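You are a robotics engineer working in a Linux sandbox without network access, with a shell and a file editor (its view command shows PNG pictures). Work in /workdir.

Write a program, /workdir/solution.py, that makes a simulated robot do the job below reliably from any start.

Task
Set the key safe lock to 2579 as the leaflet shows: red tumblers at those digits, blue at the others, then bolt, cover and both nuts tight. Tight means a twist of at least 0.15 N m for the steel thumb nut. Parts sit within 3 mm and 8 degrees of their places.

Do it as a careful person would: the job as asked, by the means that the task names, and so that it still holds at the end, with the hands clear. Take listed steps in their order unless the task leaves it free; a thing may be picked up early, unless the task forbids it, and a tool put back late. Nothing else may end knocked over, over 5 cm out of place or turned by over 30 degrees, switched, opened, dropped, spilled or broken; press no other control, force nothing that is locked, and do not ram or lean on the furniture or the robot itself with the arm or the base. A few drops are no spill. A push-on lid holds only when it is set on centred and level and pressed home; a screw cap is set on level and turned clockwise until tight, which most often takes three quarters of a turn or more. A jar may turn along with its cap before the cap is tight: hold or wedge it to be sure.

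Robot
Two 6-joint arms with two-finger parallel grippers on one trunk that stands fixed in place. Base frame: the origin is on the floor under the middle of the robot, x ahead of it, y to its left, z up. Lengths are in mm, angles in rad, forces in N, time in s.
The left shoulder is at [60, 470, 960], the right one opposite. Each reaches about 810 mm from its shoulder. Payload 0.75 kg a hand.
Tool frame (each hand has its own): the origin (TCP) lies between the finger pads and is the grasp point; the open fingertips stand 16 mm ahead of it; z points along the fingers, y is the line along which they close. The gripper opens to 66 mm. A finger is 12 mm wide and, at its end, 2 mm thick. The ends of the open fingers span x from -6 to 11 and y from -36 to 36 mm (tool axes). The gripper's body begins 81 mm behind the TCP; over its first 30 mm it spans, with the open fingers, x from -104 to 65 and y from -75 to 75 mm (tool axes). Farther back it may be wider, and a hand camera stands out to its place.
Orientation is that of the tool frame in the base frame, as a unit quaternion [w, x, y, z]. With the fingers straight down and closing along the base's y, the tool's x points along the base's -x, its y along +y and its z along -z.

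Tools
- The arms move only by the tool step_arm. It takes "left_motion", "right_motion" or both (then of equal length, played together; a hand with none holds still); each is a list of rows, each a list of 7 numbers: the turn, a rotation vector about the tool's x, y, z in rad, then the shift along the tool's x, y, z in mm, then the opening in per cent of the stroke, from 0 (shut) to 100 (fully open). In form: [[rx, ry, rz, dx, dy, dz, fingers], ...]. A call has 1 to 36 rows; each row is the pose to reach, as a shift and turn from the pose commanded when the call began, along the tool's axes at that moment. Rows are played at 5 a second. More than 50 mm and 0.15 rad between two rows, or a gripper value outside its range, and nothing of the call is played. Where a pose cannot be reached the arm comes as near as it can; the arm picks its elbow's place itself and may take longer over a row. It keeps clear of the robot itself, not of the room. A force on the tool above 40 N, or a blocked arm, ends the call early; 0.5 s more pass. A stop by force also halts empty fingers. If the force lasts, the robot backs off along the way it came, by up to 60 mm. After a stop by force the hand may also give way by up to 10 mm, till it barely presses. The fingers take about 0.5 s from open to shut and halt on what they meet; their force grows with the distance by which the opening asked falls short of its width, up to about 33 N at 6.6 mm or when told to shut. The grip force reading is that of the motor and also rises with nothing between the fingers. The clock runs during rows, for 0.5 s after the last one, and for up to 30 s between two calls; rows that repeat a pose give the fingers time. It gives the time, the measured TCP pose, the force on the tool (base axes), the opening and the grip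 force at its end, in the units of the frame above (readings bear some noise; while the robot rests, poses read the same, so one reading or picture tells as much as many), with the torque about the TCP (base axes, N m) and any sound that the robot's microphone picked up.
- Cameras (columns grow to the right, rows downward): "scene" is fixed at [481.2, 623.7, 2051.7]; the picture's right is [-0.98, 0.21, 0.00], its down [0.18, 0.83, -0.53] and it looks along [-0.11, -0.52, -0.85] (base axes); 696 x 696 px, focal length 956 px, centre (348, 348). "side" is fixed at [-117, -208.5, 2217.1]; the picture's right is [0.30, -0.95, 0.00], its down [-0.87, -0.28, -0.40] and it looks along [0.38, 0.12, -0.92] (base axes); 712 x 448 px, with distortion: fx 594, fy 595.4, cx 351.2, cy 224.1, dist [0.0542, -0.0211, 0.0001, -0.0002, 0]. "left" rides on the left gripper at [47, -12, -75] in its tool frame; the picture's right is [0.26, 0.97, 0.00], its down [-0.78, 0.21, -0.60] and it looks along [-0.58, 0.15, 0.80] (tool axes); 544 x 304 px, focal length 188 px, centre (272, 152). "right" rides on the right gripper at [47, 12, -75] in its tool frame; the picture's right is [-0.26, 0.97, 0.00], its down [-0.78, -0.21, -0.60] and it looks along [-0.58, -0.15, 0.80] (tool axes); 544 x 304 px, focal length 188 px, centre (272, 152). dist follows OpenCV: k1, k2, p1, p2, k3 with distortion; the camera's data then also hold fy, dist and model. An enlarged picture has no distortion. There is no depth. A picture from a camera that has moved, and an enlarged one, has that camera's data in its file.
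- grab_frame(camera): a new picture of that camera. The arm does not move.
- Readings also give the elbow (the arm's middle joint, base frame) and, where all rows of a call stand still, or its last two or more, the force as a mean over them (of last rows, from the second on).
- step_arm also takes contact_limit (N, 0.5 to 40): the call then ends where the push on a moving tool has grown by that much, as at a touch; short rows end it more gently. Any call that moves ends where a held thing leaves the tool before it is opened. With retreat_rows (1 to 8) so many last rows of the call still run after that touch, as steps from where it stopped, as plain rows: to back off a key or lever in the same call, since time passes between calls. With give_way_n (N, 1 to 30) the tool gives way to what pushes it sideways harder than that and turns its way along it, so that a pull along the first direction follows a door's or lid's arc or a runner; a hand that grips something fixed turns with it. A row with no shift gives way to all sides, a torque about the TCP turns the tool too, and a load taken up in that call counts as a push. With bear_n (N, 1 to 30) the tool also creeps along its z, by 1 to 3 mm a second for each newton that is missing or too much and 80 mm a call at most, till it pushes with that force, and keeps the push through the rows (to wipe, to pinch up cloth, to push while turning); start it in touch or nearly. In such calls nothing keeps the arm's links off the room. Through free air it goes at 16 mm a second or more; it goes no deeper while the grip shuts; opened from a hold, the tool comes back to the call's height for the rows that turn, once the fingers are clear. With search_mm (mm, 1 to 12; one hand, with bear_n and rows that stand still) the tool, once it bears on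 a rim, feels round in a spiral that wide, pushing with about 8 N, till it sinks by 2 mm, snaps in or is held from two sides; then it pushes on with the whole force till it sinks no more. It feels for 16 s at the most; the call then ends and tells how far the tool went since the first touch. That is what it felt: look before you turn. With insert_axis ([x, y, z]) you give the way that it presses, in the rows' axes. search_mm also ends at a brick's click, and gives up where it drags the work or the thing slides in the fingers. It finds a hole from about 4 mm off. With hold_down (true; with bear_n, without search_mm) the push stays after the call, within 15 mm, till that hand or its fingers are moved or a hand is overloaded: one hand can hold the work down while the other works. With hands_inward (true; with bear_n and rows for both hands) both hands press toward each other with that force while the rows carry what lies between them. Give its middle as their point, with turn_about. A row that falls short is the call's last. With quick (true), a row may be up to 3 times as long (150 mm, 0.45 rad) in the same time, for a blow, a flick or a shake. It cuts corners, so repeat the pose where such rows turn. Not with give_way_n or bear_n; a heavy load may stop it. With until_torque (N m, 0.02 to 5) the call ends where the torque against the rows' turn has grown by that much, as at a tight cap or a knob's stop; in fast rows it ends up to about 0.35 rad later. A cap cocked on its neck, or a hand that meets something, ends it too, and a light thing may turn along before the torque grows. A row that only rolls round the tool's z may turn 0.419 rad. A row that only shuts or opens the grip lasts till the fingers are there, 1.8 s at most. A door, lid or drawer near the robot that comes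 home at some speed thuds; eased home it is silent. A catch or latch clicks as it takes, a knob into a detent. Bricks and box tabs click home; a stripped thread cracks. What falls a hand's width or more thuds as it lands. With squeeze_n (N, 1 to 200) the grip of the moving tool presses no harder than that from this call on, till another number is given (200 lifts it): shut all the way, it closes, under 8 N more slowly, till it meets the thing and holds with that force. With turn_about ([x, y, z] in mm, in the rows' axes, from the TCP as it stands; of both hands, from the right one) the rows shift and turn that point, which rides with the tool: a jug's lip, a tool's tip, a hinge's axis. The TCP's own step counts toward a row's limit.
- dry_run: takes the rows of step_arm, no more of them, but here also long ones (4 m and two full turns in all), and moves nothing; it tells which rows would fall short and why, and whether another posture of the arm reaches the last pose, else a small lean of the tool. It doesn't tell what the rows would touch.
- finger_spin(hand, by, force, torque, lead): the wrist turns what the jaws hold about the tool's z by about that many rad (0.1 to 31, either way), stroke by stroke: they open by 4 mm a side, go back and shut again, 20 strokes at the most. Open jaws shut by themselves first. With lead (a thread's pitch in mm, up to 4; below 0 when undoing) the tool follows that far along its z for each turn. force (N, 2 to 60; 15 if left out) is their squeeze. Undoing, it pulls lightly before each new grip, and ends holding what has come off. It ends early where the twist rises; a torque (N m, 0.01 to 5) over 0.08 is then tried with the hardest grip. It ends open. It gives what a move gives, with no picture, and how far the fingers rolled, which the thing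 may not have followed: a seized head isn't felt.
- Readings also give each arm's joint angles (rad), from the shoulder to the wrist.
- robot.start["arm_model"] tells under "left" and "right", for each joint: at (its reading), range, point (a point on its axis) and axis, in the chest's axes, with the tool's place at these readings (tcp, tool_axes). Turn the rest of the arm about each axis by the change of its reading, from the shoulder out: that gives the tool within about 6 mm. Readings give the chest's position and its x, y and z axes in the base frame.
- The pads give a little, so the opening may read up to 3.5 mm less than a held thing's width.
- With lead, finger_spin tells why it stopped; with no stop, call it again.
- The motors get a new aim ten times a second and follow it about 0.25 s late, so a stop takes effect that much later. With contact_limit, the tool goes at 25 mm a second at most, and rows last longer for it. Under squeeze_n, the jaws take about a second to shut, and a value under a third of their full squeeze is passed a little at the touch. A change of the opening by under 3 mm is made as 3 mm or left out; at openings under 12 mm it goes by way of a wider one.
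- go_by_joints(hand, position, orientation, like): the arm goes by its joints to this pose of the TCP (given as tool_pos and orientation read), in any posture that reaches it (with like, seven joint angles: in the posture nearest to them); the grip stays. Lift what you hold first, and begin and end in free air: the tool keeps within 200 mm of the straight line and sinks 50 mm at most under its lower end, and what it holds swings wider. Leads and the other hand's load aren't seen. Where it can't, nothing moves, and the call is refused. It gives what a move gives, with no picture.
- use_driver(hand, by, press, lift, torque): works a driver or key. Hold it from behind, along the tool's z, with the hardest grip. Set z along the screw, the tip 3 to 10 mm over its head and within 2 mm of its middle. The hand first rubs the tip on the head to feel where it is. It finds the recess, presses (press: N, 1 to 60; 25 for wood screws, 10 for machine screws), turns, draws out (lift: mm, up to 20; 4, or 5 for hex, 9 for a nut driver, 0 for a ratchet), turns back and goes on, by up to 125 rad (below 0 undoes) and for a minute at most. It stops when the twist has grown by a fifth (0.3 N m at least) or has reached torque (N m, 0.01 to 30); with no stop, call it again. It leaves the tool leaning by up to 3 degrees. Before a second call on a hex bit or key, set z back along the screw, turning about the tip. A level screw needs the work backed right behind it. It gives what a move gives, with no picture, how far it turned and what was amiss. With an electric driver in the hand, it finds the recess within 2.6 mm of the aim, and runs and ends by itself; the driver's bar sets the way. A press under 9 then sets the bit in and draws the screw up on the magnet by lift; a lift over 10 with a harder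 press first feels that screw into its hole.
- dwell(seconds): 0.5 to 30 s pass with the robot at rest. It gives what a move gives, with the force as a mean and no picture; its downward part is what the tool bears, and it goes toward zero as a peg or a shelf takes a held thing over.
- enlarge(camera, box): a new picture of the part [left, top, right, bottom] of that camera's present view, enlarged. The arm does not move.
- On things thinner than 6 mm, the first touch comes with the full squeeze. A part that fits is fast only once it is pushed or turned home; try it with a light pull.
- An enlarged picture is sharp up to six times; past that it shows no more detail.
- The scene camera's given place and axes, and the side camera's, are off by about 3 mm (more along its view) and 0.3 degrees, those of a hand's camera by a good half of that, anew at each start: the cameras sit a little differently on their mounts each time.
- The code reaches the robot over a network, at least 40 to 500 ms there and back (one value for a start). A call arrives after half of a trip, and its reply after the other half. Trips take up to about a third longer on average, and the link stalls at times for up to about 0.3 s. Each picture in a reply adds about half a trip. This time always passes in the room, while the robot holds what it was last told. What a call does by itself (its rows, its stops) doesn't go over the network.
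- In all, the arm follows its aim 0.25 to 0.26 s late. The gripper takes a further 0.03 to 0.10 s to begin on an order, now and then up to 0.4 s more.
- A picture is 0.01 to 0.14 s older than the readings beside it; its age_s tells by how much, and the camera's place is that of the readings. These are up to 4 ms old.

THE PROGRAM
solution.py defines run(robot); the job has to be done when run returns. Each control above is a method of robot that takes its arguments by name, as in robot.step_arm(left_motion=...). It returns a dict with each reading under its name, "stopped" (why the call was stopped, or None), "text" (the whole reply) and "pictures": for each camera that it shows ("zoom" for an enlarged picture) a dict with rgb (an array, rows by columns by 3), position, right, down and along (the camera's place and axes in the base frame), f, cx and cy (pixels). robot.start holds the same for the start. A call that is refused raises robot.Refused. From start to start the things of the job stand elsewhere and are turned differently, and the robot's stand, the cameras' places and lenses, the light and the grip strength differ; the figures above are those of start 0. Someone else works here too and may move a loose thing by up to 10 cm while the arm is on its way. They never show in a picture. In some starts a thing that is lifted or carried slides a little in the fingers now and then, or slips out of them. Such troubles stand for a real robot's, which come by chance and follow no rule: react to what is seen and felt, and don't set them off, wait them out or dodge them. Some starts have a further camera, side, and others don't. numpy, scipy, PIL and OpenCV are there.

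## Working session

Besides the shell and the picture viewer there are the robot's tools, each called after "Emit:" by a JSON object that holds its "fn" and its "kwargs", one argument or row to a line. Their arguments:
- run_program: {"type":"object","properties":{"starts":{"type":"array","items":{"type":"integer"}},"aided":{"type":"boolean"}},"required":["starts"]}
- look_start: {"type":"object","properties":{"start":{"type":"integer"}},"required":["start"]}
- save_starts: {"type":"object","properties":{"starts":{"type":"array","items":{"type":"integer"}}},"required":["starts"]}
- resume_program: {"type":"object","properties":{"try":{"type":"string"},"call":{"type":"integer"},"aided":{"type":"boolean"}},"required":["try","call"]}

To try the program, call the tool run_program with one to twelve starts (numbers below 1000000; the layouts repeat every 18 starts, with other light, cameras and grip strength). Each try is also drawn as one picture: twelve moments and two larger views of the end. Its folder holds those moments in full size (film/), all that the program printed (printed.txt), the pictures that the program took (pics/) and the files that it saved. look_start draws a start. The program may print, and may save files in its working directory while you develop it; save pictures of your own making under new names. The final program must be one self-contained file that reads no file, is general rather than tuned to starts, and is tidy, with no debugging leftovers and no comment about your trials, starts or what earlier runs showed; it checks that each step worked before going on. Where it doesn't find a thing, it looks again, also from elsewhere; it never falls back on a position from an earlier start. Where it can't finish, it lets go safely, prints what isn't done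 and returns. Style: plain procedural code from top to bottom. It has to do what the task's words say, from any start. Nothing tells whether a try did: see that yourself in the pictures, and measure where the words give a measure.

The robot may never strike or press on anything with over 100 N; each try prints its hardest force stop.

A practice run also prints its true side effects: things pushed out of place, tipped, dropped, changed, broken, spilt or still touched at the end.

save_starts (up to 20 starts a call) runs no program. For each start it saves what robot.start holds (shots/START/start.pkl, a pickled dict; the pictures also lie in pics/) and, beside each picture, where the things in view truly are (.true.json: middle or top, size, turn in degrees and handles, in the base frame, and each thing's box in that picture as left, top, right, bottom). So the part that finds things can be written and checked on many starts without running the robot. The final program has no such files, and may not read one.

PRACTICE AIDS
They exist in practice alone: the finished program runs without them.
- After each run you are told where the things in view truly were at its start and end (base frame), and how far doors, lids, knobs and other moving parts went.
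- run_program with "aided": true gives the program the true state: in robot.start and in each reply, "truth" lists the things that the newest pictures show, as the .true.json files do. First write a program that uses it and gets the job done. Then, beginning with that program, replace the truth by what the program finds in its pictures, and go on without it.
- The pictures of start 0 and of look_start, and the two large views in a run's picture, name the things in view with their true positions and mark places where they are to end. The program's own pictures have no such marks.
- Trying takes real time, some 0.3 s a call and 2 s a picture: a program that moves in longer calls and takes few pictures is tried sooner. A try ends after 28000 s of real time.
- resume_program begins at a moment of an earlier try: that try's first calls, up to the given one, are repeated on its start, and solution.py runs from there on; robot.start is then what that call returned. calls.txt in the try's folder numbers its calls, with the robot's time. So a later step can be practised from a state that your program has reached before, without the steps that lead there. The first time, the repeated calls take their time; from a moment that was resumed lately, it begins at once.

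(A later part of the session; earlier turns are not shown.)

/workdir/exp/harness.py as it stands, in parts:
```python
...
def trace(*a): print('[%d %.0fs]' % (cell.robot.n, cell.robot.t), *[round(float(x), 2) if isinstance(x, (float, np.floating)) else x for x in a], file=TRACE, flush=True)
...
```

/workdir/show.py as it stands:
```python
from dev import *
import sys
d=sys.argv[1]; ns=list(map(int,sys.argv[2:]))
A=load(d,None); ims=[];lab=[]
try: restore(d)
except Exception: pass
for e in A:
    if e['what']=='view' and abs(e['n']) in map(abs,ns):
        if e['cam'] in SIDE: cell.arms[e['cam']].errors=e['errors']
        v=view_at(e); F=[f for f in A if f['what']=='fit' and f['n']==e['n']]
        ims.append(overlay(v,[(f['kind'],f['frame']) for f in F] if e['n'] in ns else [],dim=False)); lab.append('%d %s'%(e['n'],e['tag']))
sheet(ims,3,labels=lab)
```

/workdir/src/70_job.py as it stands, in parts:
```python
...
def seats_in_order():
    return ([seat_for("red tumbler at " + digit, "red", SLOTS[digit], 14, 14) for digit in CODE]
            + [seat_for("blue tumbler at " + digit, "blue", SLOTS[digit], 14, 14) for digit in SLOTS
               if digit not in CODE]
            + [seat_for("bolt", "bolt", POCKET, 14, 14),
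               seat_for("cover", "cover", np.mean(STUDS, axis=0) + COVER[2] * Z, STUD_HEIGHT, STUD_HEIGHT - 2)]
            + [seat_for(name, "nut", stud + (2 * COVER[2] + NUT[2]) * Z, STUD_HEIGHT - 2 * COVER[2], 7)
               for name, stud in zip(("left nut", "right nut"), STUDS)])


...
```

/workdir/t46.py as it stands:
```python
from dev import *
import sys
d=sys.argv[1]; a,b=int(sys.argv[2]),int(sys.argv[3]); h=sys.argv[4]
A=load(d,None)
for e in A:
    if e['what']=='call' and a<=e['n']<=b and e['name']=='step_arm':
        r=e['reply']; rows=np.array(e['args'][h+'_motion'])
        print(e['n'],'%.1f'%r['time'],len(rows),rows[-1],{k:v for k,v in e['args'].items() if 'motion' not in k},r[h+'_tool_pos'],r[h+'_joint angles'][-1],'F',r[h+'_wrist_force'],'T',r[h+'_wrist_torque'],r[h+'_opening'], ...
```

```bash
cd /workdir; for r in runs/023_*; do echo "== $r"; grep CHECKPOINT $r/trace.txt | sed 's/.*CHECKPOINT //; s/ tumbler at /_/; s/ nut/N/' | uniq -c | awk '$1>1{printf "%s×%s ",$2,$1}'; echo; grep '!!' $r/trace.txt | grep -v "torque grew" | cut -c1-170; grep -c stroke $r/trace.txt; grep twists $r/trace.txt | cut -c1-80 | tail -8; done
```

```text
== runs/023_start25
red_5×2 red_7×2 red_9×2 blue_3×2 blue_4×2 blue_8×2 blue_0×2 
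18
[867 1721s] twists [0.24 0.29 0.28 0.3  0.27 0.25 0.22]
[902 1769s] twists [0.08 0.21 0.26 0.25 0.25 0.24 0.29]
[1058 2071s] twists [0.27 0.31 0.31 0.31 0.3  0.32 0.41]
[1090 2105s] twists [0.19 0.25 0.28 0.31 0.37 0.36 0.37]
== runs/023_start27
red_7×2 red_9×4 blue_0×2 leftN×2 
[668 1220s] !! step_arm stopped in row 8 (right hand): the held thing left the tool; the commanded pose is now the measured one []
54
[1398 2110s] twists [0.11 0.26 0.25 0.24 0.21 0.2  0.19]
[1411 2122s] twists [0.17 0.24 0.24 0.18 0.22 0.17 0.17]
[1424 2134s] twists [0.12 0.25 0.22 0.23 0.22 0.22 0.18]
[1437 2147s] twists [0.06 0.27 0.24 0.2  0.23 0.19 0.19]
[1461 2176s] twists [0.24 0.3  0.24 0.24 0.24 0.26 0.22]
[1474 2188s] twists [0.1  0.26 0.26 0.24 0.25 0.24 0.22]
[1607 2438s] twists [0.2  0.22 0.32 0.31 0.34 0.35 0.3 ]
[1620 2451s] twists [0.08 0.3  0.29 0.3  0.25 0.26 0.2 ]
== runs/023_start32
red_7×2 red_9×2 blue_1×2 blue_4×2 blue_0×2 cover×2 
18
[806 1640s] twists [0.23 0.31 0.32 0.35 0.37 0.39 0.43]
[819 1657s] twists [0.17 0.28 0.34 0.4  0.39 0.45 0.46]
[975 1953s] twists [0.13 0.29 0.31 0.33 0.35 0.41 0.41]
[998 1987s] twists [0.02 0.25 0.3  0.36 0.43 0.43 0.48]
== runs/023_start34
red_7×2 red_9×2 blue_6×2 blue_8×4 
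18
[844 1720s] twists [0.2  0.31 0.27 0.24 0.25 0.23 0.21]
[867 1757s] twists [0.1  0.22 0.25 0.24 0.28 0.28 0.29]
[1044 2096s] twists [0.24 0.28 0.28 0.27 0.3  0.24 0.24]
[1067 2124s] twists [0.34 0.33 0.3  0.26 0.25 0.31 0.24]
== runs/023_start35
red_2×2 red_7×2 red_9×2 blue_3×4 blue_6×2 blue_8×2 blue_0×3 leftN×5 rightN×2 
18
[1179 2318s] twists [0.2  0.24 0.24 0.28 0.3  0.33 0.32]
[1192 2333s] twists [0.08 0.23 0.29 0.29 0.33 0.34 0.34]
[1390 2749s] twists [0.25 0.26 0.29 0.29 0.31 0.31 0.31]
[1425 2786s] twists [0.12 0.21 0.27 0.3  0.32 0.35 0.36]
== runs/023_start37
red_7×2 blue_8×2 blue_0×2 
21
[721 1528s] twists [0.28 0.23 0.28 0.29 0.3  0.29 0.32]
[742 1560s] twists [0.22 0.23 0.27 0.24 0.31 0.35 0.31]
[883 1858s] twists [0.2  0.33 0.31 0.33 0.32 0.31 0.32]
[905 1885s] twists [0.26 0.26 0.22 0.2  0.17 0.21 0.18]
[918 1901s] twists [0.21 0.33 0.22 0.24 0.21 0.21 0.17]
[931 1918s] twists [0.22 0.33 0.24 0.26 0.16 0.23 0.19]
[944 1934s] twists [0.2  0.31 0.25 0.24 0.25 0.2  0.2 ]
== runs/023_start38
red_7×2 red_9×2 blue_0×2 
53
[1119 1590s] twists [0.1  0.25 0.26 0.22 0.15 0.19 0.2 ]
[1132 1602s] twists [0.02 0.27 0.27 0.25 0.21 0.23 0.2 ]
[1145 1614s] twists [0.05 0.27 0.26 0.24 0.24 0.24 0.21]
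[1158 1627s] twists [0.04 0.28 0.21 0.21 0.19 0.18 0.18]
[1171 1639s] twists [-0.01  0.28  0.28  0.25  0.24  0.19  0.17]
[1184 1651s] twists [0.13 0.24 0.29 0.29 0.29 0.22 0.21]
[1332 1922s] twists [0.17 0.28 0.29 0.3  0.4  0.33 0.37]
[1345 1938s] twists [0.15 0.26 0.31 0.35 0.38 0.44 0.39]
== runs/023_start39
red_5×2 red_9×2 blue_0×2 
27
[839 1532s] twists [0.02 0.05 0.05 0.11 0.19 0.21 0.27]
[870 1583s] twists [0.09 0.29 0.31 0.4  0.36 0.44 0.42]
[911 1643s] twists [-0.02  0.11  0.1   0.15  0.14  0.18  0.26]
[934 1666s] twists [0.12 0.29 0.29 0.38 0.41 0.44 0.46]
[947 1682s] twists [0.02 0.22 0.26 0.32 0.33 0.31 0.41]
[1110 1988s] twists [0.15 0.16 0.2  0.2  0.22 0.24 0.22]
[1135 2016s] twists [0.13 0.29 0.35 0.31 0.38 0.42 0.43]
[1148 2030s] twists [0.03 0.25 0.26 0.33 0.35 0.4  0.42]
== runs/023_start54
red_7×2 red_9×2 blue_6×2 blue_8×2 blue_0×2 rightN×2 
18
[781 1533s] twists [0.21 0.27 0.3  0.32 0.29 0.28 0.31]
[814 1574s] twists [0.23 0.3  0.37 0.34 0.37 0.38 0.38]
[980 1902s] twists [0.2  0.23 0.27 0.28 0.27 0.28 0.27]
[1001 1932s] twists [0.21 0.21 0.32 0.29 0.35 0.33 0.3 ]
== runs/023_start58
red_5×2 red_9×3 blue_4×2 blue_0×2 leftN×2 
17
[815 1538s] twists [0.22 0.27 0.25 0.24 0.3  0.29 0.3 ]
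[839 1569s] twists [0.19 0.28 0.34 0.3  0.3  0.26 0.36]
[952 1806s] twists [0.27 0.27 0.28 0.32 0.34 0.32 0.33]
[965 1822s] twists [0.11 0.29 0.35 0.32 0.35 0.35 0.34]
== runs/023_start59
blue_1×2 blue_0×2 leftN×3 rightN×15 
22
[812 1422s] twists [0.12 0.33 0.28 0.32 0.37 0.38 0.37]
[825 1438s] twists [0.25 0.42 0.37 0.44 0.43 0.45 0.44]
== runs/023_start62
red_9×2 blue_3×2 blue_8×2 leftN×2 
22
[987 2066s] twists [0.26 0.28 0.31 0.36 0.34 0.38 0.39]
[1000 2082s] twists [0.13 0.26 0.22 0.2  0.21 0.16 0.13]
[1013 2097s] twists [-0.01  0.2   0.24  0.2   0.19  0.18  0.15]
[1026 2112s] twists [0.12 0.3  0.25 0.23 0.23 0.19 0.18]
[1039 2127s] twists [0.08 0.26 0.27 0.3  0.23 0.25 0.21]
[1052 2143s] twists [0.1  0.28 0.24 0.27 0.27 0.21 0.21]
[1186 2436s] twists [0.11 0.31 0.31 0.37 0.31 0.32 0.4 ]
[1199 2452s] twists [0.3  0.4  0.33 0.35 0.34 0.27 0.28]
```

View /workdir/runs/023_start59/film.png

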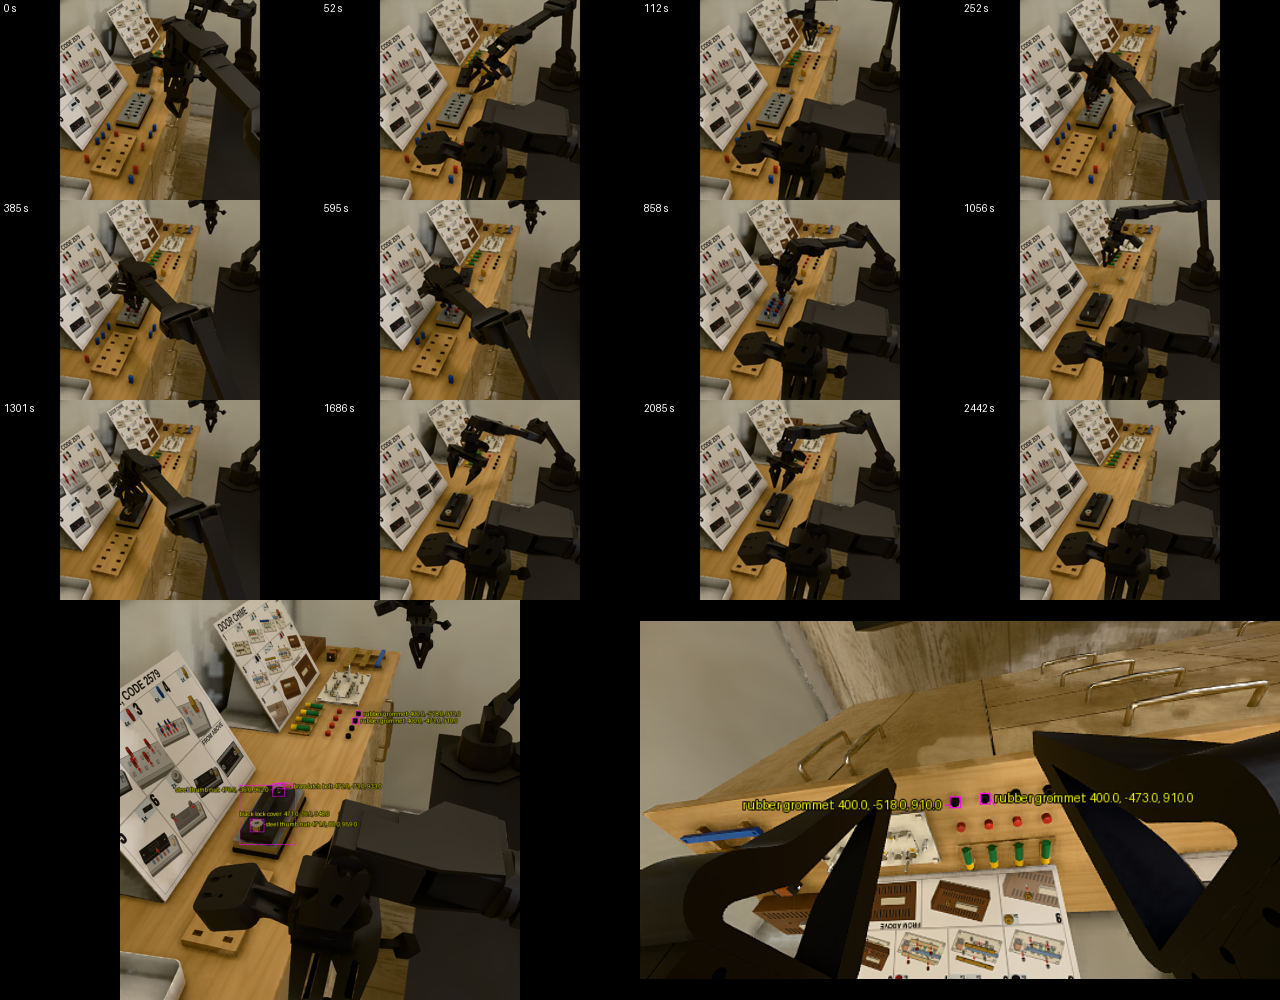

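```bash
cd /workdir; python show.py 023_start59 862 875 892 898 904 905 921 959 1052; python t46.py 023_start59 863 906 right | cut -c1-260; grep -n "lower" runs/023_start59/trace.txt | awk -F'[][ ]' '$2>=862 && $2<=892' | cut -c1-150
```

```text
863 1510.6 3 [-0.01 -0.01 -0.   -0.99  0.3   7.95  0.  ] {} [469.6, -50.8, 991.5] -2.667 F [11.3, 11.6, 6.8] T [-0.22, 0.29, 0.03] 21.8 33.2 
864 1511.8 3 [-0.01 -0.01 -0.   -0.99  0.3   7.94  0.  ] {} [469.4, -50.6, 986.2] -2.667 F [7.6, 9.0, 7.4] T [-0.3, 0.2, -0.01] 21.8 33.1 
865 1512.8 2 [-0.   -0.01 -0.   -0.68  0.21  5.54  0.  ] {} [469.3, -50.9, 982.4] -2.667 F [-14.1, -15.2, -4.5] T [0.13, 0.04, 0.0] 21.8 33.0 
866 1513.8 2 [-0.   -0.01 -0.   -0.39  0.12  3.26  0.  ] {} [469.5, -50.7, 979.0] -2.667 F [-10.7, -9.6, -0.9] T [-0.2, 0.12, -0.03] 21.8 32.9 
867 1514.5 1 [-0.   -0.   -0.   -0.18  0.05  1.49  0.  ] {} [469.6, -50.6, 979.0] -2.667 F [-23.5, -23.5, -5.8] T [0.51, -0.15, 0.03] 21.8 33.0 
868 1515.3 1 [-0.   -0.   -0.   -0.18  0.05  1.49  0.  ] {} [469.9, -50.5, 979.0] -2.667 F [11.6, 13.4, 14.9] T [-0.16, 0.44, 0.0] 21.8 32.8 
869 1516.1 1 [-0.   -0.   -0.   -0.18  0.05  1.49  0.  ] {} [469.9, -50.5, 978.9] -2.667 F [-3.3, -2.2, 8.7] T [0.01, 0.18, -0.02] 21.8 33.0 
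870 1516.9 1 [-0.   -0.   -0.   -0.18  0.05  1.49  0.  ] {} [469.9, -50.4, 978.9] -2.667 F [16.7, 16.8, 19.4] T [-0.31, 0.41, 0.0] 21.8 33.3 
871 1517.6 1 [  0.01   0.02   0.     1.26  -0.35 -11.56   0.  ] {'until_torque': 0.1} [469.5, -50.7, 979.1] -2.667 F [-23.4, -23.5, -12.7] T [0.46, -0.28, 0.01] 21.8 33.2 
872 1518.8 2 [ 0.   -0.    0.    0.    0.    0.   53.03] {} [470.0, -51.1, 979.8] -2.667 F [-14.6, -15.8, -6.4] T [0.11, 0.04, 0.03] 34.9 0.0 
873 1519.6 1 [ 0.01  0.01  0.    1.01 -0.28 -9.05 53.03] {} [470.3, -50.1, 978.6] -2.667 F [10.6, 11.2, 3.1] T [-0.14, 0.01, 0.03] 34.9 0.2 
874 1520.4 1 [ 0.    0.   -0.1   0.    0.    0.   53.03] {} [470.5, -50.5, 975.8] -2.765 F [20.8, 22.8, 7.4] T [-0.29, 0.26, -0.04] 34.9 0.0 
876 1522.8 8 [  0.03   0.07   0.     3.81  -0.39 -44.88  53.03] {} [469.5, -52.0, 1014.4] -2.766 F [19.8, 21.9, 6.7] T [-0.23, 0.32, -0.02] 34.9 0.1 
877 1525.7 12 [-0.02 -0.04  0.   -1.56 -0.32 26.48 53.03] {} [470.1, -49.8, 1011.3] -2.766 F [0.4, -0.4, 3.9] T [-0.21, 0.26, 0.02] 34.9 0.2 
878 1528.3 10 [ 0.    0.01  0.    1.5  -0.43 -3.72 53.03] {} [471.4, -49.2, 1002.6] -2.765 F [15.5, 17.2, 8.5] T [-0.28, 0.2, -0.03] 34.9 0.1 
879 1530.9 10 [-0.   -0.02 -0.   -3.7   0.97 -0.04 53.03] {} [469.0, -51.4, 994.0] -2.768 F [25.2, 25.8, 7.7] T [-0.33, 0.2, -0.05] 34.9 0.1 
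880 1534.9 17 [ 0.    0.01  0.    1.87 -0.43 -0.85 53.03] {} [470.0, -51.2, 1014.9] -2.765 F [8.8, 8.0, 8.4] T [-0.25, 0.27, 0.0] 34.9 0.1 
881 1537.5 10 [ 0.    0.01 -0.    1.67 -1.18  0.07 53.03] {} [472.8, -49.6, 1003.4] -2.768 F [19.0, 18.1, 8.6] T [-0.35, 0.2, -0.05] 34.9 0.0 
882 1540.0 10 [ 0.   -0.02 -0.   -4.27 -0.03 -0.05 53.03] {} [467.8, -51.0, 995.4] -2.766 F [17.0, 17.0, 4.3] T [-0.23, 0.33, 0.02] 34.9 0.0 
883 1544.0 17 [-0.01  0.01  0.    1.16  0.56 -0.12 53.03] {} [468.2, -51.5, 1011.6] -2.766 F [-15.5, -15.4, -7.6] T [0.31, -0.2, -0.03] 34.9 0.0 
884 1546.6 10 [-0.   -0.01  0.   -0.4   0.22  4.81 53.03] {} [469.0, -50.6, 1003.5] -2.768 F [-6.6, -6.7, -3.5] T [0.09, -0.05, -0.02] 34.9 0.2 
885 1549.2 10 [-0.   -0.01  0.   -1.42  0.95 -0.01 53.03] {} [467.3, -52.1, 1001.1] -2.761 F [-2.8, -3.0, -2.3] T [-0.13, 0.19, 0.03] 34.9 0.0 
886 1551.8 10 [ 0.    0.01 -0.    1.19 -0.16 -0.   53.03] {} [469.2, -51.0, 1000.7] -2.765 F [15.8, 15.8, 7.8] T [-0.24, 0.33, -0.02] 34.9 0.1 
887 1553.0 3 [-0.01 -0.01 -0.   -0.95  0.15  7.97 53.03] {} [469.7, -51.3, 999.0] -2.765 F [10.1, 11.9, 7.4] T [-0.34, 0.19, -0.02] 34.9 0.0 
888 1554.1 3 [-0.01 -0.01 -0.   -0.95  0.15  7.96 53.03] {} [468.7, -51.6, 994.2] -2.765 F [-20.7, -21.4, -9.1] T [0.15, -0.28, -0.02] 34.9 0.0 
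889 1555.3 3 [-0.   -0.01 -0.   -0.85  0.13  7.15 53.03] {} [469.5, -51.0, 986.9] -2.763 F [-22.0, -22.9, -10.0] T [0.34, -0.17, 0.0] 34.9 0.1 
890 1556.1 1 [-0.   -0.   -0.   -0.32  0.05  2.75 53.03] {} [470.3, -50.1, 981.6] -2.765 F [8.1, 7.4, 6.3] T [-0.18, 0.33, 0.02] 34.9 0.2 
891 1556.9 1 [ 0.01  0.02  0.    1.01 -0.12 -9.59 53.03] {} [469.9, -50.7, 983.0] -2.765 F [11.3, 11.8, 3.8] T [-0.15, 0.23, 0.02] 34.9 0.1 
893 1558.2 2 [-0. -0.  0.  0.  0.  0.  0.] {} [470.4, -50.2, 979.8] -2.765 F [22.0, 23.3, 10.0] T [-0.35, 0.19, -0.04] 21.8 33.4 
894 1560.8 10 [-0.02 -0.01  1.3  -1.21  0.19  9.95  0.  ] {'until_torque': 0.1} [470.4, -52.4, 984.8] -1.473 F [14.2, 15.0, 17.3] T [-0.43, 0.25, 0.0] 21.8 33.1 
895 1562.0 2 [ 0.   -0.    0.    0.    0.    0.   53.03] {} [470.7, -51.3, 981.5] -1.47 F [11.0, 10.2, 7.2] T [-0.36, 0.19, 0.0] 34.9 0.1 
896 1562.8 1 [ 0.02 -0.    0.    0.16 -1.03 -9.86 53.03] {} [469.4, -51.8, 988.3] -1.47 F [-18.8, -19.5, -8.5] T [0.25, -0.25, 0.03] 34.9 0.0 
897 1564.4 5 [-0.    0.   -1.3   0.    0.    0.   53.03] {} [469.6, -50.7, 978.9] -2.758 F [4.8, 4.9, -0.3] T [0.03, -0.18, -0.02] 34.9 0.1 
899 1565.8 2 [-0.  0. -0.  0.  0.  0.  0.] {} [468.6, -51.3, 980.8] -2.761 F [-12.9, -13.7, -10.0] T [0.33, -0.2, 0.05] 21.8 33.4 
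900 1568.3 10 [-0.01 -0.01  1.3  -1.06  0.16  8.85  0.  ] {'until_torque': 0.1} [469.9, -50.8, 985.6] -1.475 F [16.9, 17.9, 17.2] T [-0.35, 0.3, 0.06] 21.8 33.3 
901 1569.5 2 [-0.   -0.    0.    0.   -0.    0.   53.03] {} [469.1, -51.4, 984.6] -1.466 F [-22.4, -21.7, -9.2] T [0.23, -0.31, -0.01] 34.9 0.0 
902 1570.3 1 [  0.02  -0.     0.     0.19  -1.23 -11.94  53.03] {} [469.7, -51.5, 987.0] -1.466 F [-16.6, -16.5, -9.6] T [0.3, -0.16, 0.03] 34.9 0.1 
903 1572.0 5 [ 0.    0.   -1.3  -0.    0.    0.   53.03] {} [469.2, -49.9, 979.5] -2.759 F [22.2, 24.1, 6.9] T [-0.21, 0.27, -0.01] 34.9 0.4 
906 1574.8 8 [  0.03   0.07   0.     3.46  -0.06 -44.93  53.03] {} [467.6, -53.1, 1019.2] -2.761 F [22.7, 25.0, 8.8] T [-0.27, 0.22, -0.02] 34.9 0.0 
695:[862 1509s] lower 18.9 -2.9 [475.03 -47.63] None
696:[863 1511s] lower 14.7 1.4 [475.64 -47.09] [11.3, 11.6, 6.8]
697:[864 1512s] lower 9.3 4.1 [475.3  -46.96] [7.6, 9.0, 7.4]
698:[865 1513s] lower 5.5 5.8 [475.08 -47.4 ] [-14.1, -15.2, -4.5]
699:[866 1514s] lower 2.0 5.7 [475.16 -47.26] [-10.7, -9.6, -0.9]
700:[867 1514s] lower 2.0 3.9 [475.23 -47.23] [-23.5, -23.5, -5.8]
701:[868 1515s] lower 2.0 3.8 [475.52 -47.13] [11.6, 13.4, 14.9]
702:[869 1516s] lower 1.9 8.7 [475.56 -47.09] [-3.3, -2.2, 8.7]
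703:[870 1517s] lower 2.0 11.6 [475.59 -46.95] [16.7, 16.8, 19.4]
719:[886 1552s] lower 18.5 -5.4 [475.76 -47.03] [15.8, 15.8, 7.8]
720:[887 1553s] lower 16.8 0.9 [476.27 -47.38] [10.1, 11.9, 7.4]
721:[888 1554s] lower 12.0 4.1 [475.2  -47.76] [-20.7, -21.4, -9.1]
722:[889 1555s] lower 4.6 2.0 [475.84 -47.27] [-22.0, -22.9, -10.0]
723:[890 1556s] lower -0.7 -0.7 [476.59 -46.4 ] [8.1, 7.4, 6.3]
```

View /workdir/v/a.png

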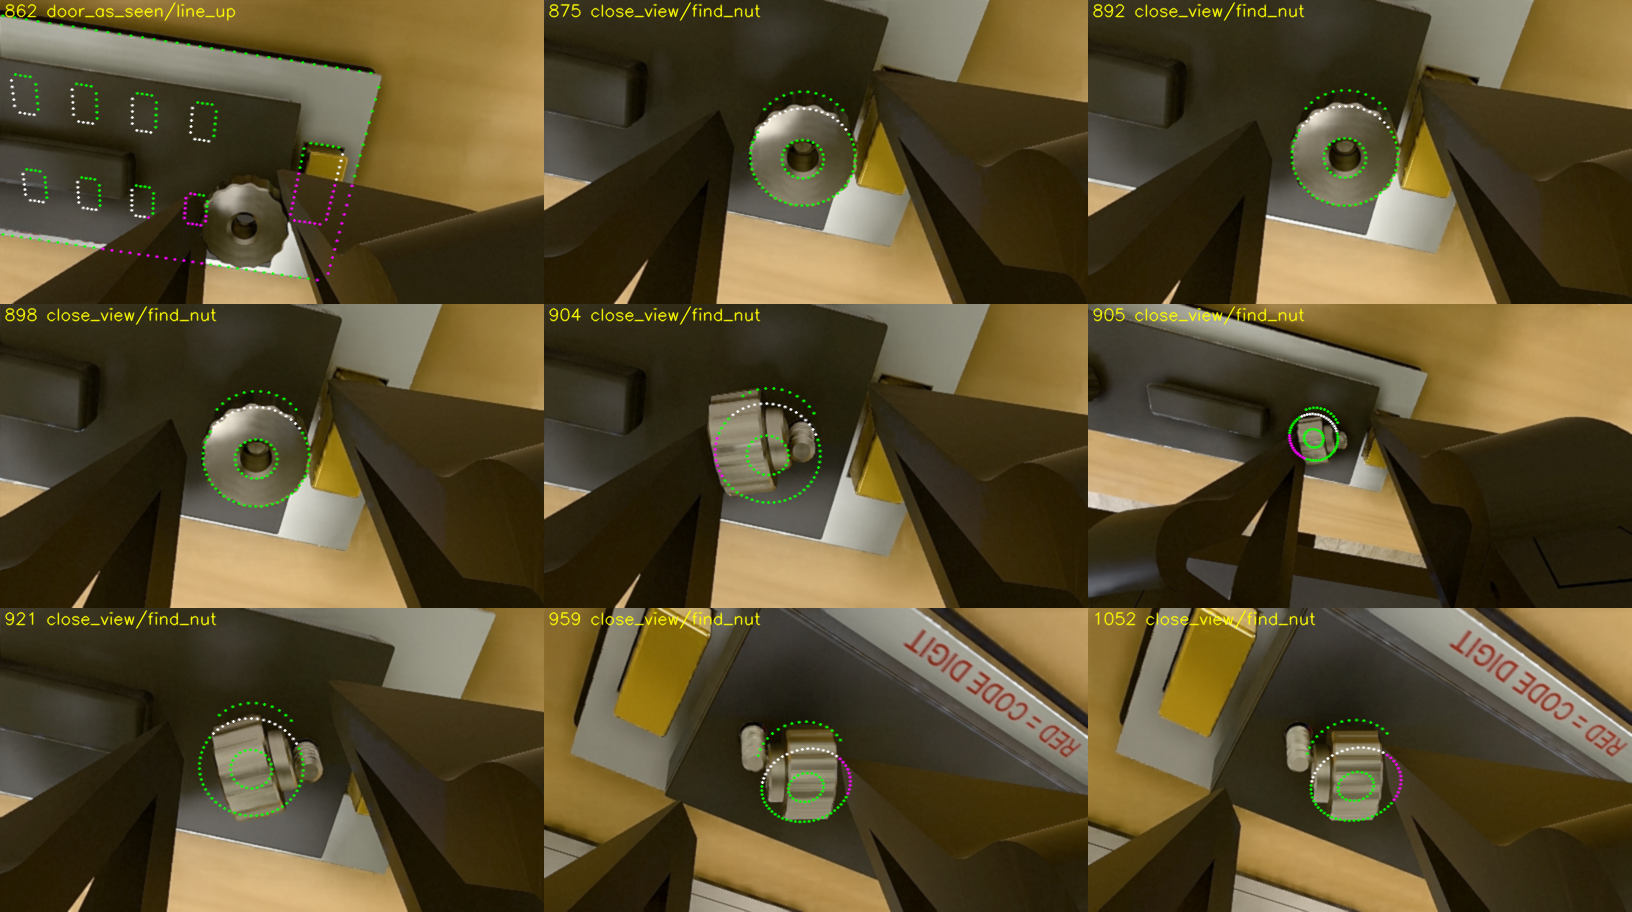

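```bash
cd /workdir; for s in 27 38; do echo == $s; n=$(grep -n "CHECKPOINT left nut" runs/023_start$s/trace.txt | head -1 | cut -d: -f1); tail -n +$n runs/023_start$s/trace.txt | grep "CHECK\|plan\|stroke\|entered\|regrip" | cut -c1-150 | head -24; done; for s in 35 59; do echo == $s;  n=$(grep -n "CHECKPOINT left nut" runs/023_start$s/trace.txt | head -1 | cut -d: -f1); tail -n +$n runs/023_start$s/trace.txt | grep -v "lower\|settle\|friction\|regrip\|\] nut " | cut -c1-150 | head -48; done
```

```text
== 27
[655 1196s] CHECKPOINT left nut
[655 1196s] plan nut right 22 2.53 True [  49.39 -128.25  -19.64] [-0.08 75.   25.5 ]
[688 1264s] CHECKPOINT left nut
[688 1264s] plan nut right 22 2.55 True [ -24.98 -136.6   -19.59] [-0.45 75.   25.5 ]
[719 1314s] entered 5.43
[720 1320s] stroke 0.31 0.31 True 0.04 -0.4 963.34 21.8
[724 1326s] regrip [-1.07  1.31] -0.89 0.02
[732 1337s] regrip [ 0.11 -0.04] 1.04 0.02
[736 1352s] stroke 0.88 1.19 True 0.05 -0.5 963.95 21.0
[740 1358s] regrip [-0.69 -0.02] 1.71 0.02
[744 1372s] stroke 0.88 2.07 True 0.03 -0.8 963.57 21.0
[748 1379s] regrip [ 0.22 -1.5 ] 1.58 0.02
[759 1395s] regrip [0.71 0.95] -0.37 0.02
[763 1409s] stroke 0.87 2.94 True 0.04 -0.3 960.9 21.1
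[767 1416s] regrip [0.11 0.46] 0.75 0.02
[771 1429s] stroke 0.88 3.83 True 0.04 -0.7 961.0 21.1
[775 1436s] regrip [ 0.76 -0.31] 2.28 0.02
[783 1442s] regrip [ 0.38 -0.44] -0.12 0.02
[787 1453s] stroke 0.88 4.71 True 0.05 -0.1 959.65 21.4
[791 1460s] regrip [ 0.91 -0.36] 1.73 0.02
[797 1486s] stroke 0.88 5.59 True 0.05 -0.6 960.45 21.9
[801 1492s] regrip [0.73 0.49] 2.52 0.02
[805 1495s] regrip [-0.21 -0.51] 1.03 0.03
[809 1512s] stroke 0.45 6.04 False -0.14 0.0 959.97 21.1
== 38
[566 956s] CHECKPOINT left nut
[566 956s] plan nut right 22 2.69 True [ -30.28 -143.31  -20.81] [ 0.12 75.   25.5 ]
[599 1006s] entered 5.01
[600 1010s] stroke 0.28 0.28 True 0.06 -0.1 962.31 21.0
[604 1016s] regrip [-2.79  0.44] -2.29 0.02
[612 1029s] regrip [ 0.1  -0.58] 1.25 0.02
[616 1040s] stroke 0.88 1.16 True 0.09 -0.9 964.52 21.0
[620 1047s] regrip [-0.05 -0.15] -0.33 0.02
[624 1060s] stroke 0.88 2.04 True 0.06 -0.6 962.03 21.0
[628 1067s] regrip [-0.19  0.19] 1.75 0.02
[632 1081s] stroke 0.88 2.92 True 0.06 -0.4 962.02 21.0
[636 1088s] regrip [ 0.06 -0.69] 3.16 0.02
[640 1090s] regrip [ 0.53 -0.14] -1.83 0.02
[644 1102s] stroke 0.88 3.81 True 0.06 -0.6 959.33 21.0
[648 1109s] regrip [-0.58 -0.36] -4.39 0.04
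[652 1120s] stroke 0.88 4.69 True 0.03 -0.2 955.45 21.0
[656 1127s] regrip [ 0.35 -0.21] -4.88 0.04
[662 1151s] stroke 0.88 5.57 True 0.08 -1.1 953.68 21.0
[666 1158s] regrip [ 0.44 -0.62] -4.44 0.04
[669 1168s] stroke 0.34 5.91 False -0.11 0.0 954.33 21.0
[680 1180s] regrip [ 0.56 -1.29] -1.83 0.04
[682 1182s] stroke 0.0 5.91 False -0.31 0.0 956.12 21.9
[693 1192s] regrip [-0.61 -0.22] -3.14 0.04
[695 1194s] stroke 0.01 5.92 False -0.27 0.0 953.83 21.9
== 35
[850 1628s] CHECKPOINT left nut
[850 1628s] plan nut right 22 4.01 True [-104.57 -140.62  -20.27] [ 0.02 75.   25.5 ]
[854 1640s] look nut 0.89 103.75 [0.91] [-0.27 -0.43  0.22] [ 0. -0.  1.]
[863 1654s] shut [ 0.77  1.45 -0.08 -2.79 -2.22  0.71] 21.8
[867 1663s] hold 0.88 84.56 [-0.24 -0.03  0.17 -0.25 -8.79  0.29] 21.8
[868 1663s] door 1.0 56.78 [ 0.02  0.35  0.13 -0.05  0.46  0.47]
[871 1670s] hold 0.85 80.96 [ 0.   -0.03  0.01  0.76 -5.03  0.03] 21.8
[890 1702s] door search 0.65 0.93 [-0.08  0.8  -0.  ]
[900 1728s] vanished nut -88.71 -211.85
[900 1728s] found nut 0.58 [-103.43 -139.78  -20.77] [-0. -0.  1.]
[900 1728s] CHECKPOINT left nut
[900 1728s] plan nut right 22 4.12 True [-103.43 -139.78  -20.77] [ 0.03 75.   25.5 ]
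[903 1738s] look nut 0.99 117.24 [0.91] [ 0.16 -1.05  0.47] [-0.  0.  1.]
[913 1755s] shut [ 0.29 -0.49  0.63 -1.09 -5.93 -2.75] 21.8
[916 1762s] hold 0.93 88.0 [  0.16   0.     0.21   0.05 -10.3   -0.02] 21.8
[917 1762s] door 1.0 56.78 [-0.17 -0.19 -0.08 -0.19  0.17  1.89]
[920 1770s] hold 0.91 86.32 [-0.04 -0.02  0.06  0.15 -3.74  0.18] 21.8
[939 1804s] door search 0.66 0.93 [-0.   -0.37 -0.01]
[950 1830s] found nut 0.57 [-101.83 -139.78  -20.82] [-0. -0.  1.]
[950 1830s] CHECKPOINT left nut
[950 1830s] plan nut right 22 4.09 True [-101.83 -139.78  -20.82] [ 0.07 75.   25.5 ]
[954 1841s] look nut 0.98 115.48 [0.91] [-0.05 -0.61  0.44] [-0.  0.  1.]
[962 1854s] shut [ 0.59 -0.58  0.54 -1.96  2.67  0.15] 21.1
[965 1861s] hold 0.89 82.72 [ 0.02 -0.12  0.02  0.88 -4.13  0.21] 21.1
[966 1861s] door 0.87 52.62 [-0.07  2.23  0.85  0.17  0.87  1.45]
[969 1870s] hold 0.9 84.0 [ 0.07 -0.01 -0.06  0.28 -4.18  0.02] 21.1
[989 1904s] door search 0.66 0.94 [-0.03  0.28 -0.  ]
[1000 1931s] found nut 0.56 [-100.16 -140.17  -20.69] [-0. -0.  1.]
[1000 1931s] CHECKPOINT left nut
[1000 1931s] plan nut right 22 4.11 True [-100.16 -140.17  -20.69] [ 0.2 75.  25.5]
[1004 1942s] look nut 0.99 117.24 [0.91] [ 0.11 -0.71  0.58] [-0.  0.  1.]
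[1011 1952s] shut [ 0.17 -0.47  0.12  4.43  0.12 -2.48] 21.8
[1014 1959s] hold 0.86 82.17 [ 0.16 -0.01  0.05  0.67 -4.83 -0.03] 21.8
[1015 1959s] door 1.0 52.68 [-0.16 -0.43 -0.17 -0.13 -0.11  0.98]
[1018 1968s] hold 0.88 84.55 [ -0.12  -0.03   0.18  -1.52 -16.98   0.42] 21.8
[1039 2006s] door search 0.66 0.94 [ 0.25 -0.26 -0.  ]
[1050 2032s] found nut 0.56 [ -99.93 -140.73  -20.69] [-0.  0.  1.]
[1050 2032s] CHECKPOINT left nut
[1050 2032s] plan nut right 22 4.11 True [ -99.93 -140.73  -20.69] [ 0.27 75.   25.5 ]
[1054 2043s] look nut 0.97 114.92 [0.91] [ 0.1  -0.35  0.35] [-0.  0.  1.]
[1062 2056s] shut [ 0.51 -0.8   0.26  3.51  0.32 -0.45] 21.8
[1065 2064s] hold 0.89 83.84 [ 0.04 -0.07 -0.06  1.44 -4.1   0.04] 21.8
[1066 2064s] door 1.0 60.82 [-0.29 -0.14 -0.07 -0.28  0.26  3.01]
[1066 2064s] error [ 0.62 -2.06  0.91 -1.07 -2.87]
[1072 2081s] hold 0.84 83.28 [-0.06 -0.01  0.03  0.22 -2.34  0.  ] 21.8
[1073 2081s] door 1.0 60.82 [-0.18  0.54  0.19 -0.03  0.34  1.32]
[1073 2081s] error [ 0.73 -0.3   3.56 -1.58 -2.02]
[1085 2093s] entered 5.72
== 59
[577 1015s] CHECKPOINT left nut
[577 1015s] plan nut right 22 9.07 False [ -24.22 -144.76  -21.21] [-95.15  10.69 -20.5 ]
[582 1033s] look nut 0.92 103.01 [0.91] [-0.08 -0.03  0.98] [-0.  0.  1.]
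[592 1048s] shut [ 0.59 -1.03  1.9   2.37  7.74 -0.73] 0.0
[606 1073s] found nut 0.44 [  59.65 -172.15  -21.8 ] [0. 0. 1.]
[606 1073s] CHECKPOINT left nut
[606 1073s] plan nut right 22 9.14 False [  59.65 -172.15  -21.8 ] [-95.15  10.69 -20.5 ]
[611 1092s] look nut 0.93 104.85 [0.91] [-0.29 -0.22  1.18] [-0.  0.  1.]
[619 1104s] shut [-0.28  0.26  2.32 -3.09 -7.7  -0.15] 21.6
[622 1110s] hold 0.88 79.85 [-0.04  0.08 -0.19 -0.21 -4.19 -0.21] 21.6
[633 1125s] CHECKPOINT left nut
[633 1125s] plan nut left 22 6.57 True [-94.28  10.57 -20.34] [ 0.26 75.   25.5 ]
[639 1144s] look nut 0.92 95.5 [0.91] [-0.71 -1.02  0.32] [-0.    0.01  1.  ]
[647 1155s] shut [-0.37  0.04  0.87 -0.23 -1.77 -0.19] 21.7
[652 1169s] hold 0.84 75.31 [ 0.2  -0.16  0.18 -1.33 -6.5   0.2 ] 21.7
[653 1169s] door 1.0 182.52 [ 1.12  0.71 -1.05  3.21 -0.82 -1.59]
[653 1169s] error [-2.32 -1.71  1.39 10.2   0.09]
[656 1175s] hold 0.85 76.8 [ 0.16 -0.07 -0.09 -0.5  -3.77  0.1 ] 21.7
[657 1175s] door 0.95 166.23 [-0.23  0.02 -0.95 -0.03 -0.77 -0.38]
[657 1175s] error [ 0.58  0.23  5.18  0.65 -0.62]
[668 1190s] entered 4.17
[669 1190s] stroke 0.0 0.0 True -0.03 -0.38 963.85 21.7
[675 1199s] stroke 0.18 0.18 True 0.07 0.19 965.25 21.8
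[681 1206s] stroke 0.17 0.35 True 0.05 0.09 964.25 20.9
[687 1213s] stroke 0.18 0.54 True 0.09 0.69 964.65 20.9
[693 1220s] stroke 0.17 0.71 True 0.07 -0.41 963.65 20.9
[699 1228s] stroke 0.18 0.89 True 0.11 0.39 962.29 20.9
[705 1235s] stroke 0.18 1.07 True 0.11 -0.01 962.36 20.9
[711 1243s] stroke 0.18 1.25 True 0.08 0.49 962.39 20.9
[717 1252s] stroke 0.2 1.45 True 0.11 0.09 959.92 20.9
[723 1260s] stroke 0.2 1.65 True 0.1 -0.71 959.05 20.9
[729 1270s] stroke 0.2 1.84 True 0.07 -0.51 959.12 20.9
[735 1279s] stroke 0.2 2.04 True 0.13 0.29 957.74 20.9
[765 1316s] stroke 0.2 2.24 True 0.05 0.39 963.73 20.9
[771 1325s] stroke 0.23 2.47 True 0.04 0.59 963.66 21.0
[779 1345s] stroke 0.88 3.35 True 0.08 0.19 961.91 20.9
[787 1364s] stroke 0.88 4.23 True 0.06 -0.41 960.29 20.9
[795 1382s] stroke 0.88 5.11 True 0.09 0.29 960.2 20.9
[805 1415s] !! step_arm stopped in row 9 (left hand): the torque grew by the amount asked; the commanded pose is now the measured one []
[805 1415s] stroke 0.79 5.9 False -0.22 0.0 957.32 21.3
[812 1422s] twists [0.12 0.33 0.28 0.32 0.37 0.38 0.37]
[818 1431s] !! step_arm stopped in row 3 (left hand): the torque grew by the amount asked; the commanded pose is now the measured one []
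[818 1431s] stroke 0.0 5.9 False -0.19 0.0 958.65 21.4
[825 1438s] twists [0.25 0.42 0.37 0.44 0.43 0.45 0.44]
[832 1445s] door 1.0 214.47 [ 0.48  1.01 -1.42  4.34 -3.   12.44]
[833 1445s] home left nut 0.66 70.26 [-0.17 -0.32  2.08  8.06 -0.05 -0.  ] [0.91]
[833 1445s] likeness 0.44
[833 1445s] CHECKPOINT right nut
```

```bash
cd /workdir; python - <<'E'
import glob,re,numpy as np
for d in sorted(glob.glob('runs/023_*')):
    L=open(d+'/trace.txt').read().split('\n'); out=[]; turns=None; first=[]
    ea=[float(re.findall(r'\[([-\d.]+)\]$',l)[0]) for l in L if '] nut ' in l and float(l.split()[3])>0.6]
    for l in L:
        if '] stroke' in l:
            p=l.split(); turns=float(p[4]); first.append(p[3])
        if ('CHECKPOINT' in l or l=='') and turns is not None: out.append((turns,first[:3])); turns=None; first=[]
    print(d[-2:],out,'edge min',sorted(ea)[:3])
E
```

```text
25 [(5.96, ['0.29', '0.88', '0.88']), (6.0, ['0.21', '0.88', '0.88'])] edge min [0.44, 0.45, 0.45]
27 [(6.18, ['0.31', '0.88', '0.88']), (6.03, ['0.47', '0.88', '0.88'])] edge min [0.49, 0.49, 0.5]
32 [(5.93, ['0.3', '0.88', '0.88']), (6.01, ['0.0', '0.88', '0.88'])] edge min [0.45, 0.46, 0.46]
34 [(6.02, ['0.0', '0.88', '0.88']), (5.92, ['0.02', '0.88', '0.88'])] edge min [0.47, 0.48, 0.48]
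35 [(5.87, ['0.44', '0.88', '0.88']), (6.04, ['0.0', '0.88', '0.88'])] edge min [0.48, 0.48, 0.49]
37 [(5.94, ['0.3', '0.88', '0.88']), (6.04, ['0.46', '0.88', '0.88'])] edge min [0.47, 0.48, 0.48]
38 [(6.08, ['0.28', '0.88', '0.88']), (6.02, ['0.0', '0.88', '0.88'])] edge min [0.45, 0.45, 0.46]
39 [(6.06, ['0.31', '0.88', '0.88']), (6.02, ['0.0', '0.88', '0.88'])] edge min [0.45, 0.45, 0.46]
54 [(5.91, ['0.3', '0.88', '0.88']), (5.92, ['0.0', '0.88', '0.88'])] edge min [0.47, 0.48, 0.48]
58 [(5.91, ['0.9', '0.88', '0.88']), (6.04, ['0.0', '0.88', '0.88'])] edge min [0.34, 0.35, 0.36]
59 [(5.9, ['0.0', '0.18', '0.17']), (0.41, ['0.0', '0.21', '0.2'])] edge min [0.15, 0.16, 0.18]
62 [(6.03, ['0.47', '0.88', '0.88']), (5.96, ['0.41', '0.88', '0.88'])] edge min [0.36, 0.36, 0.36]
```

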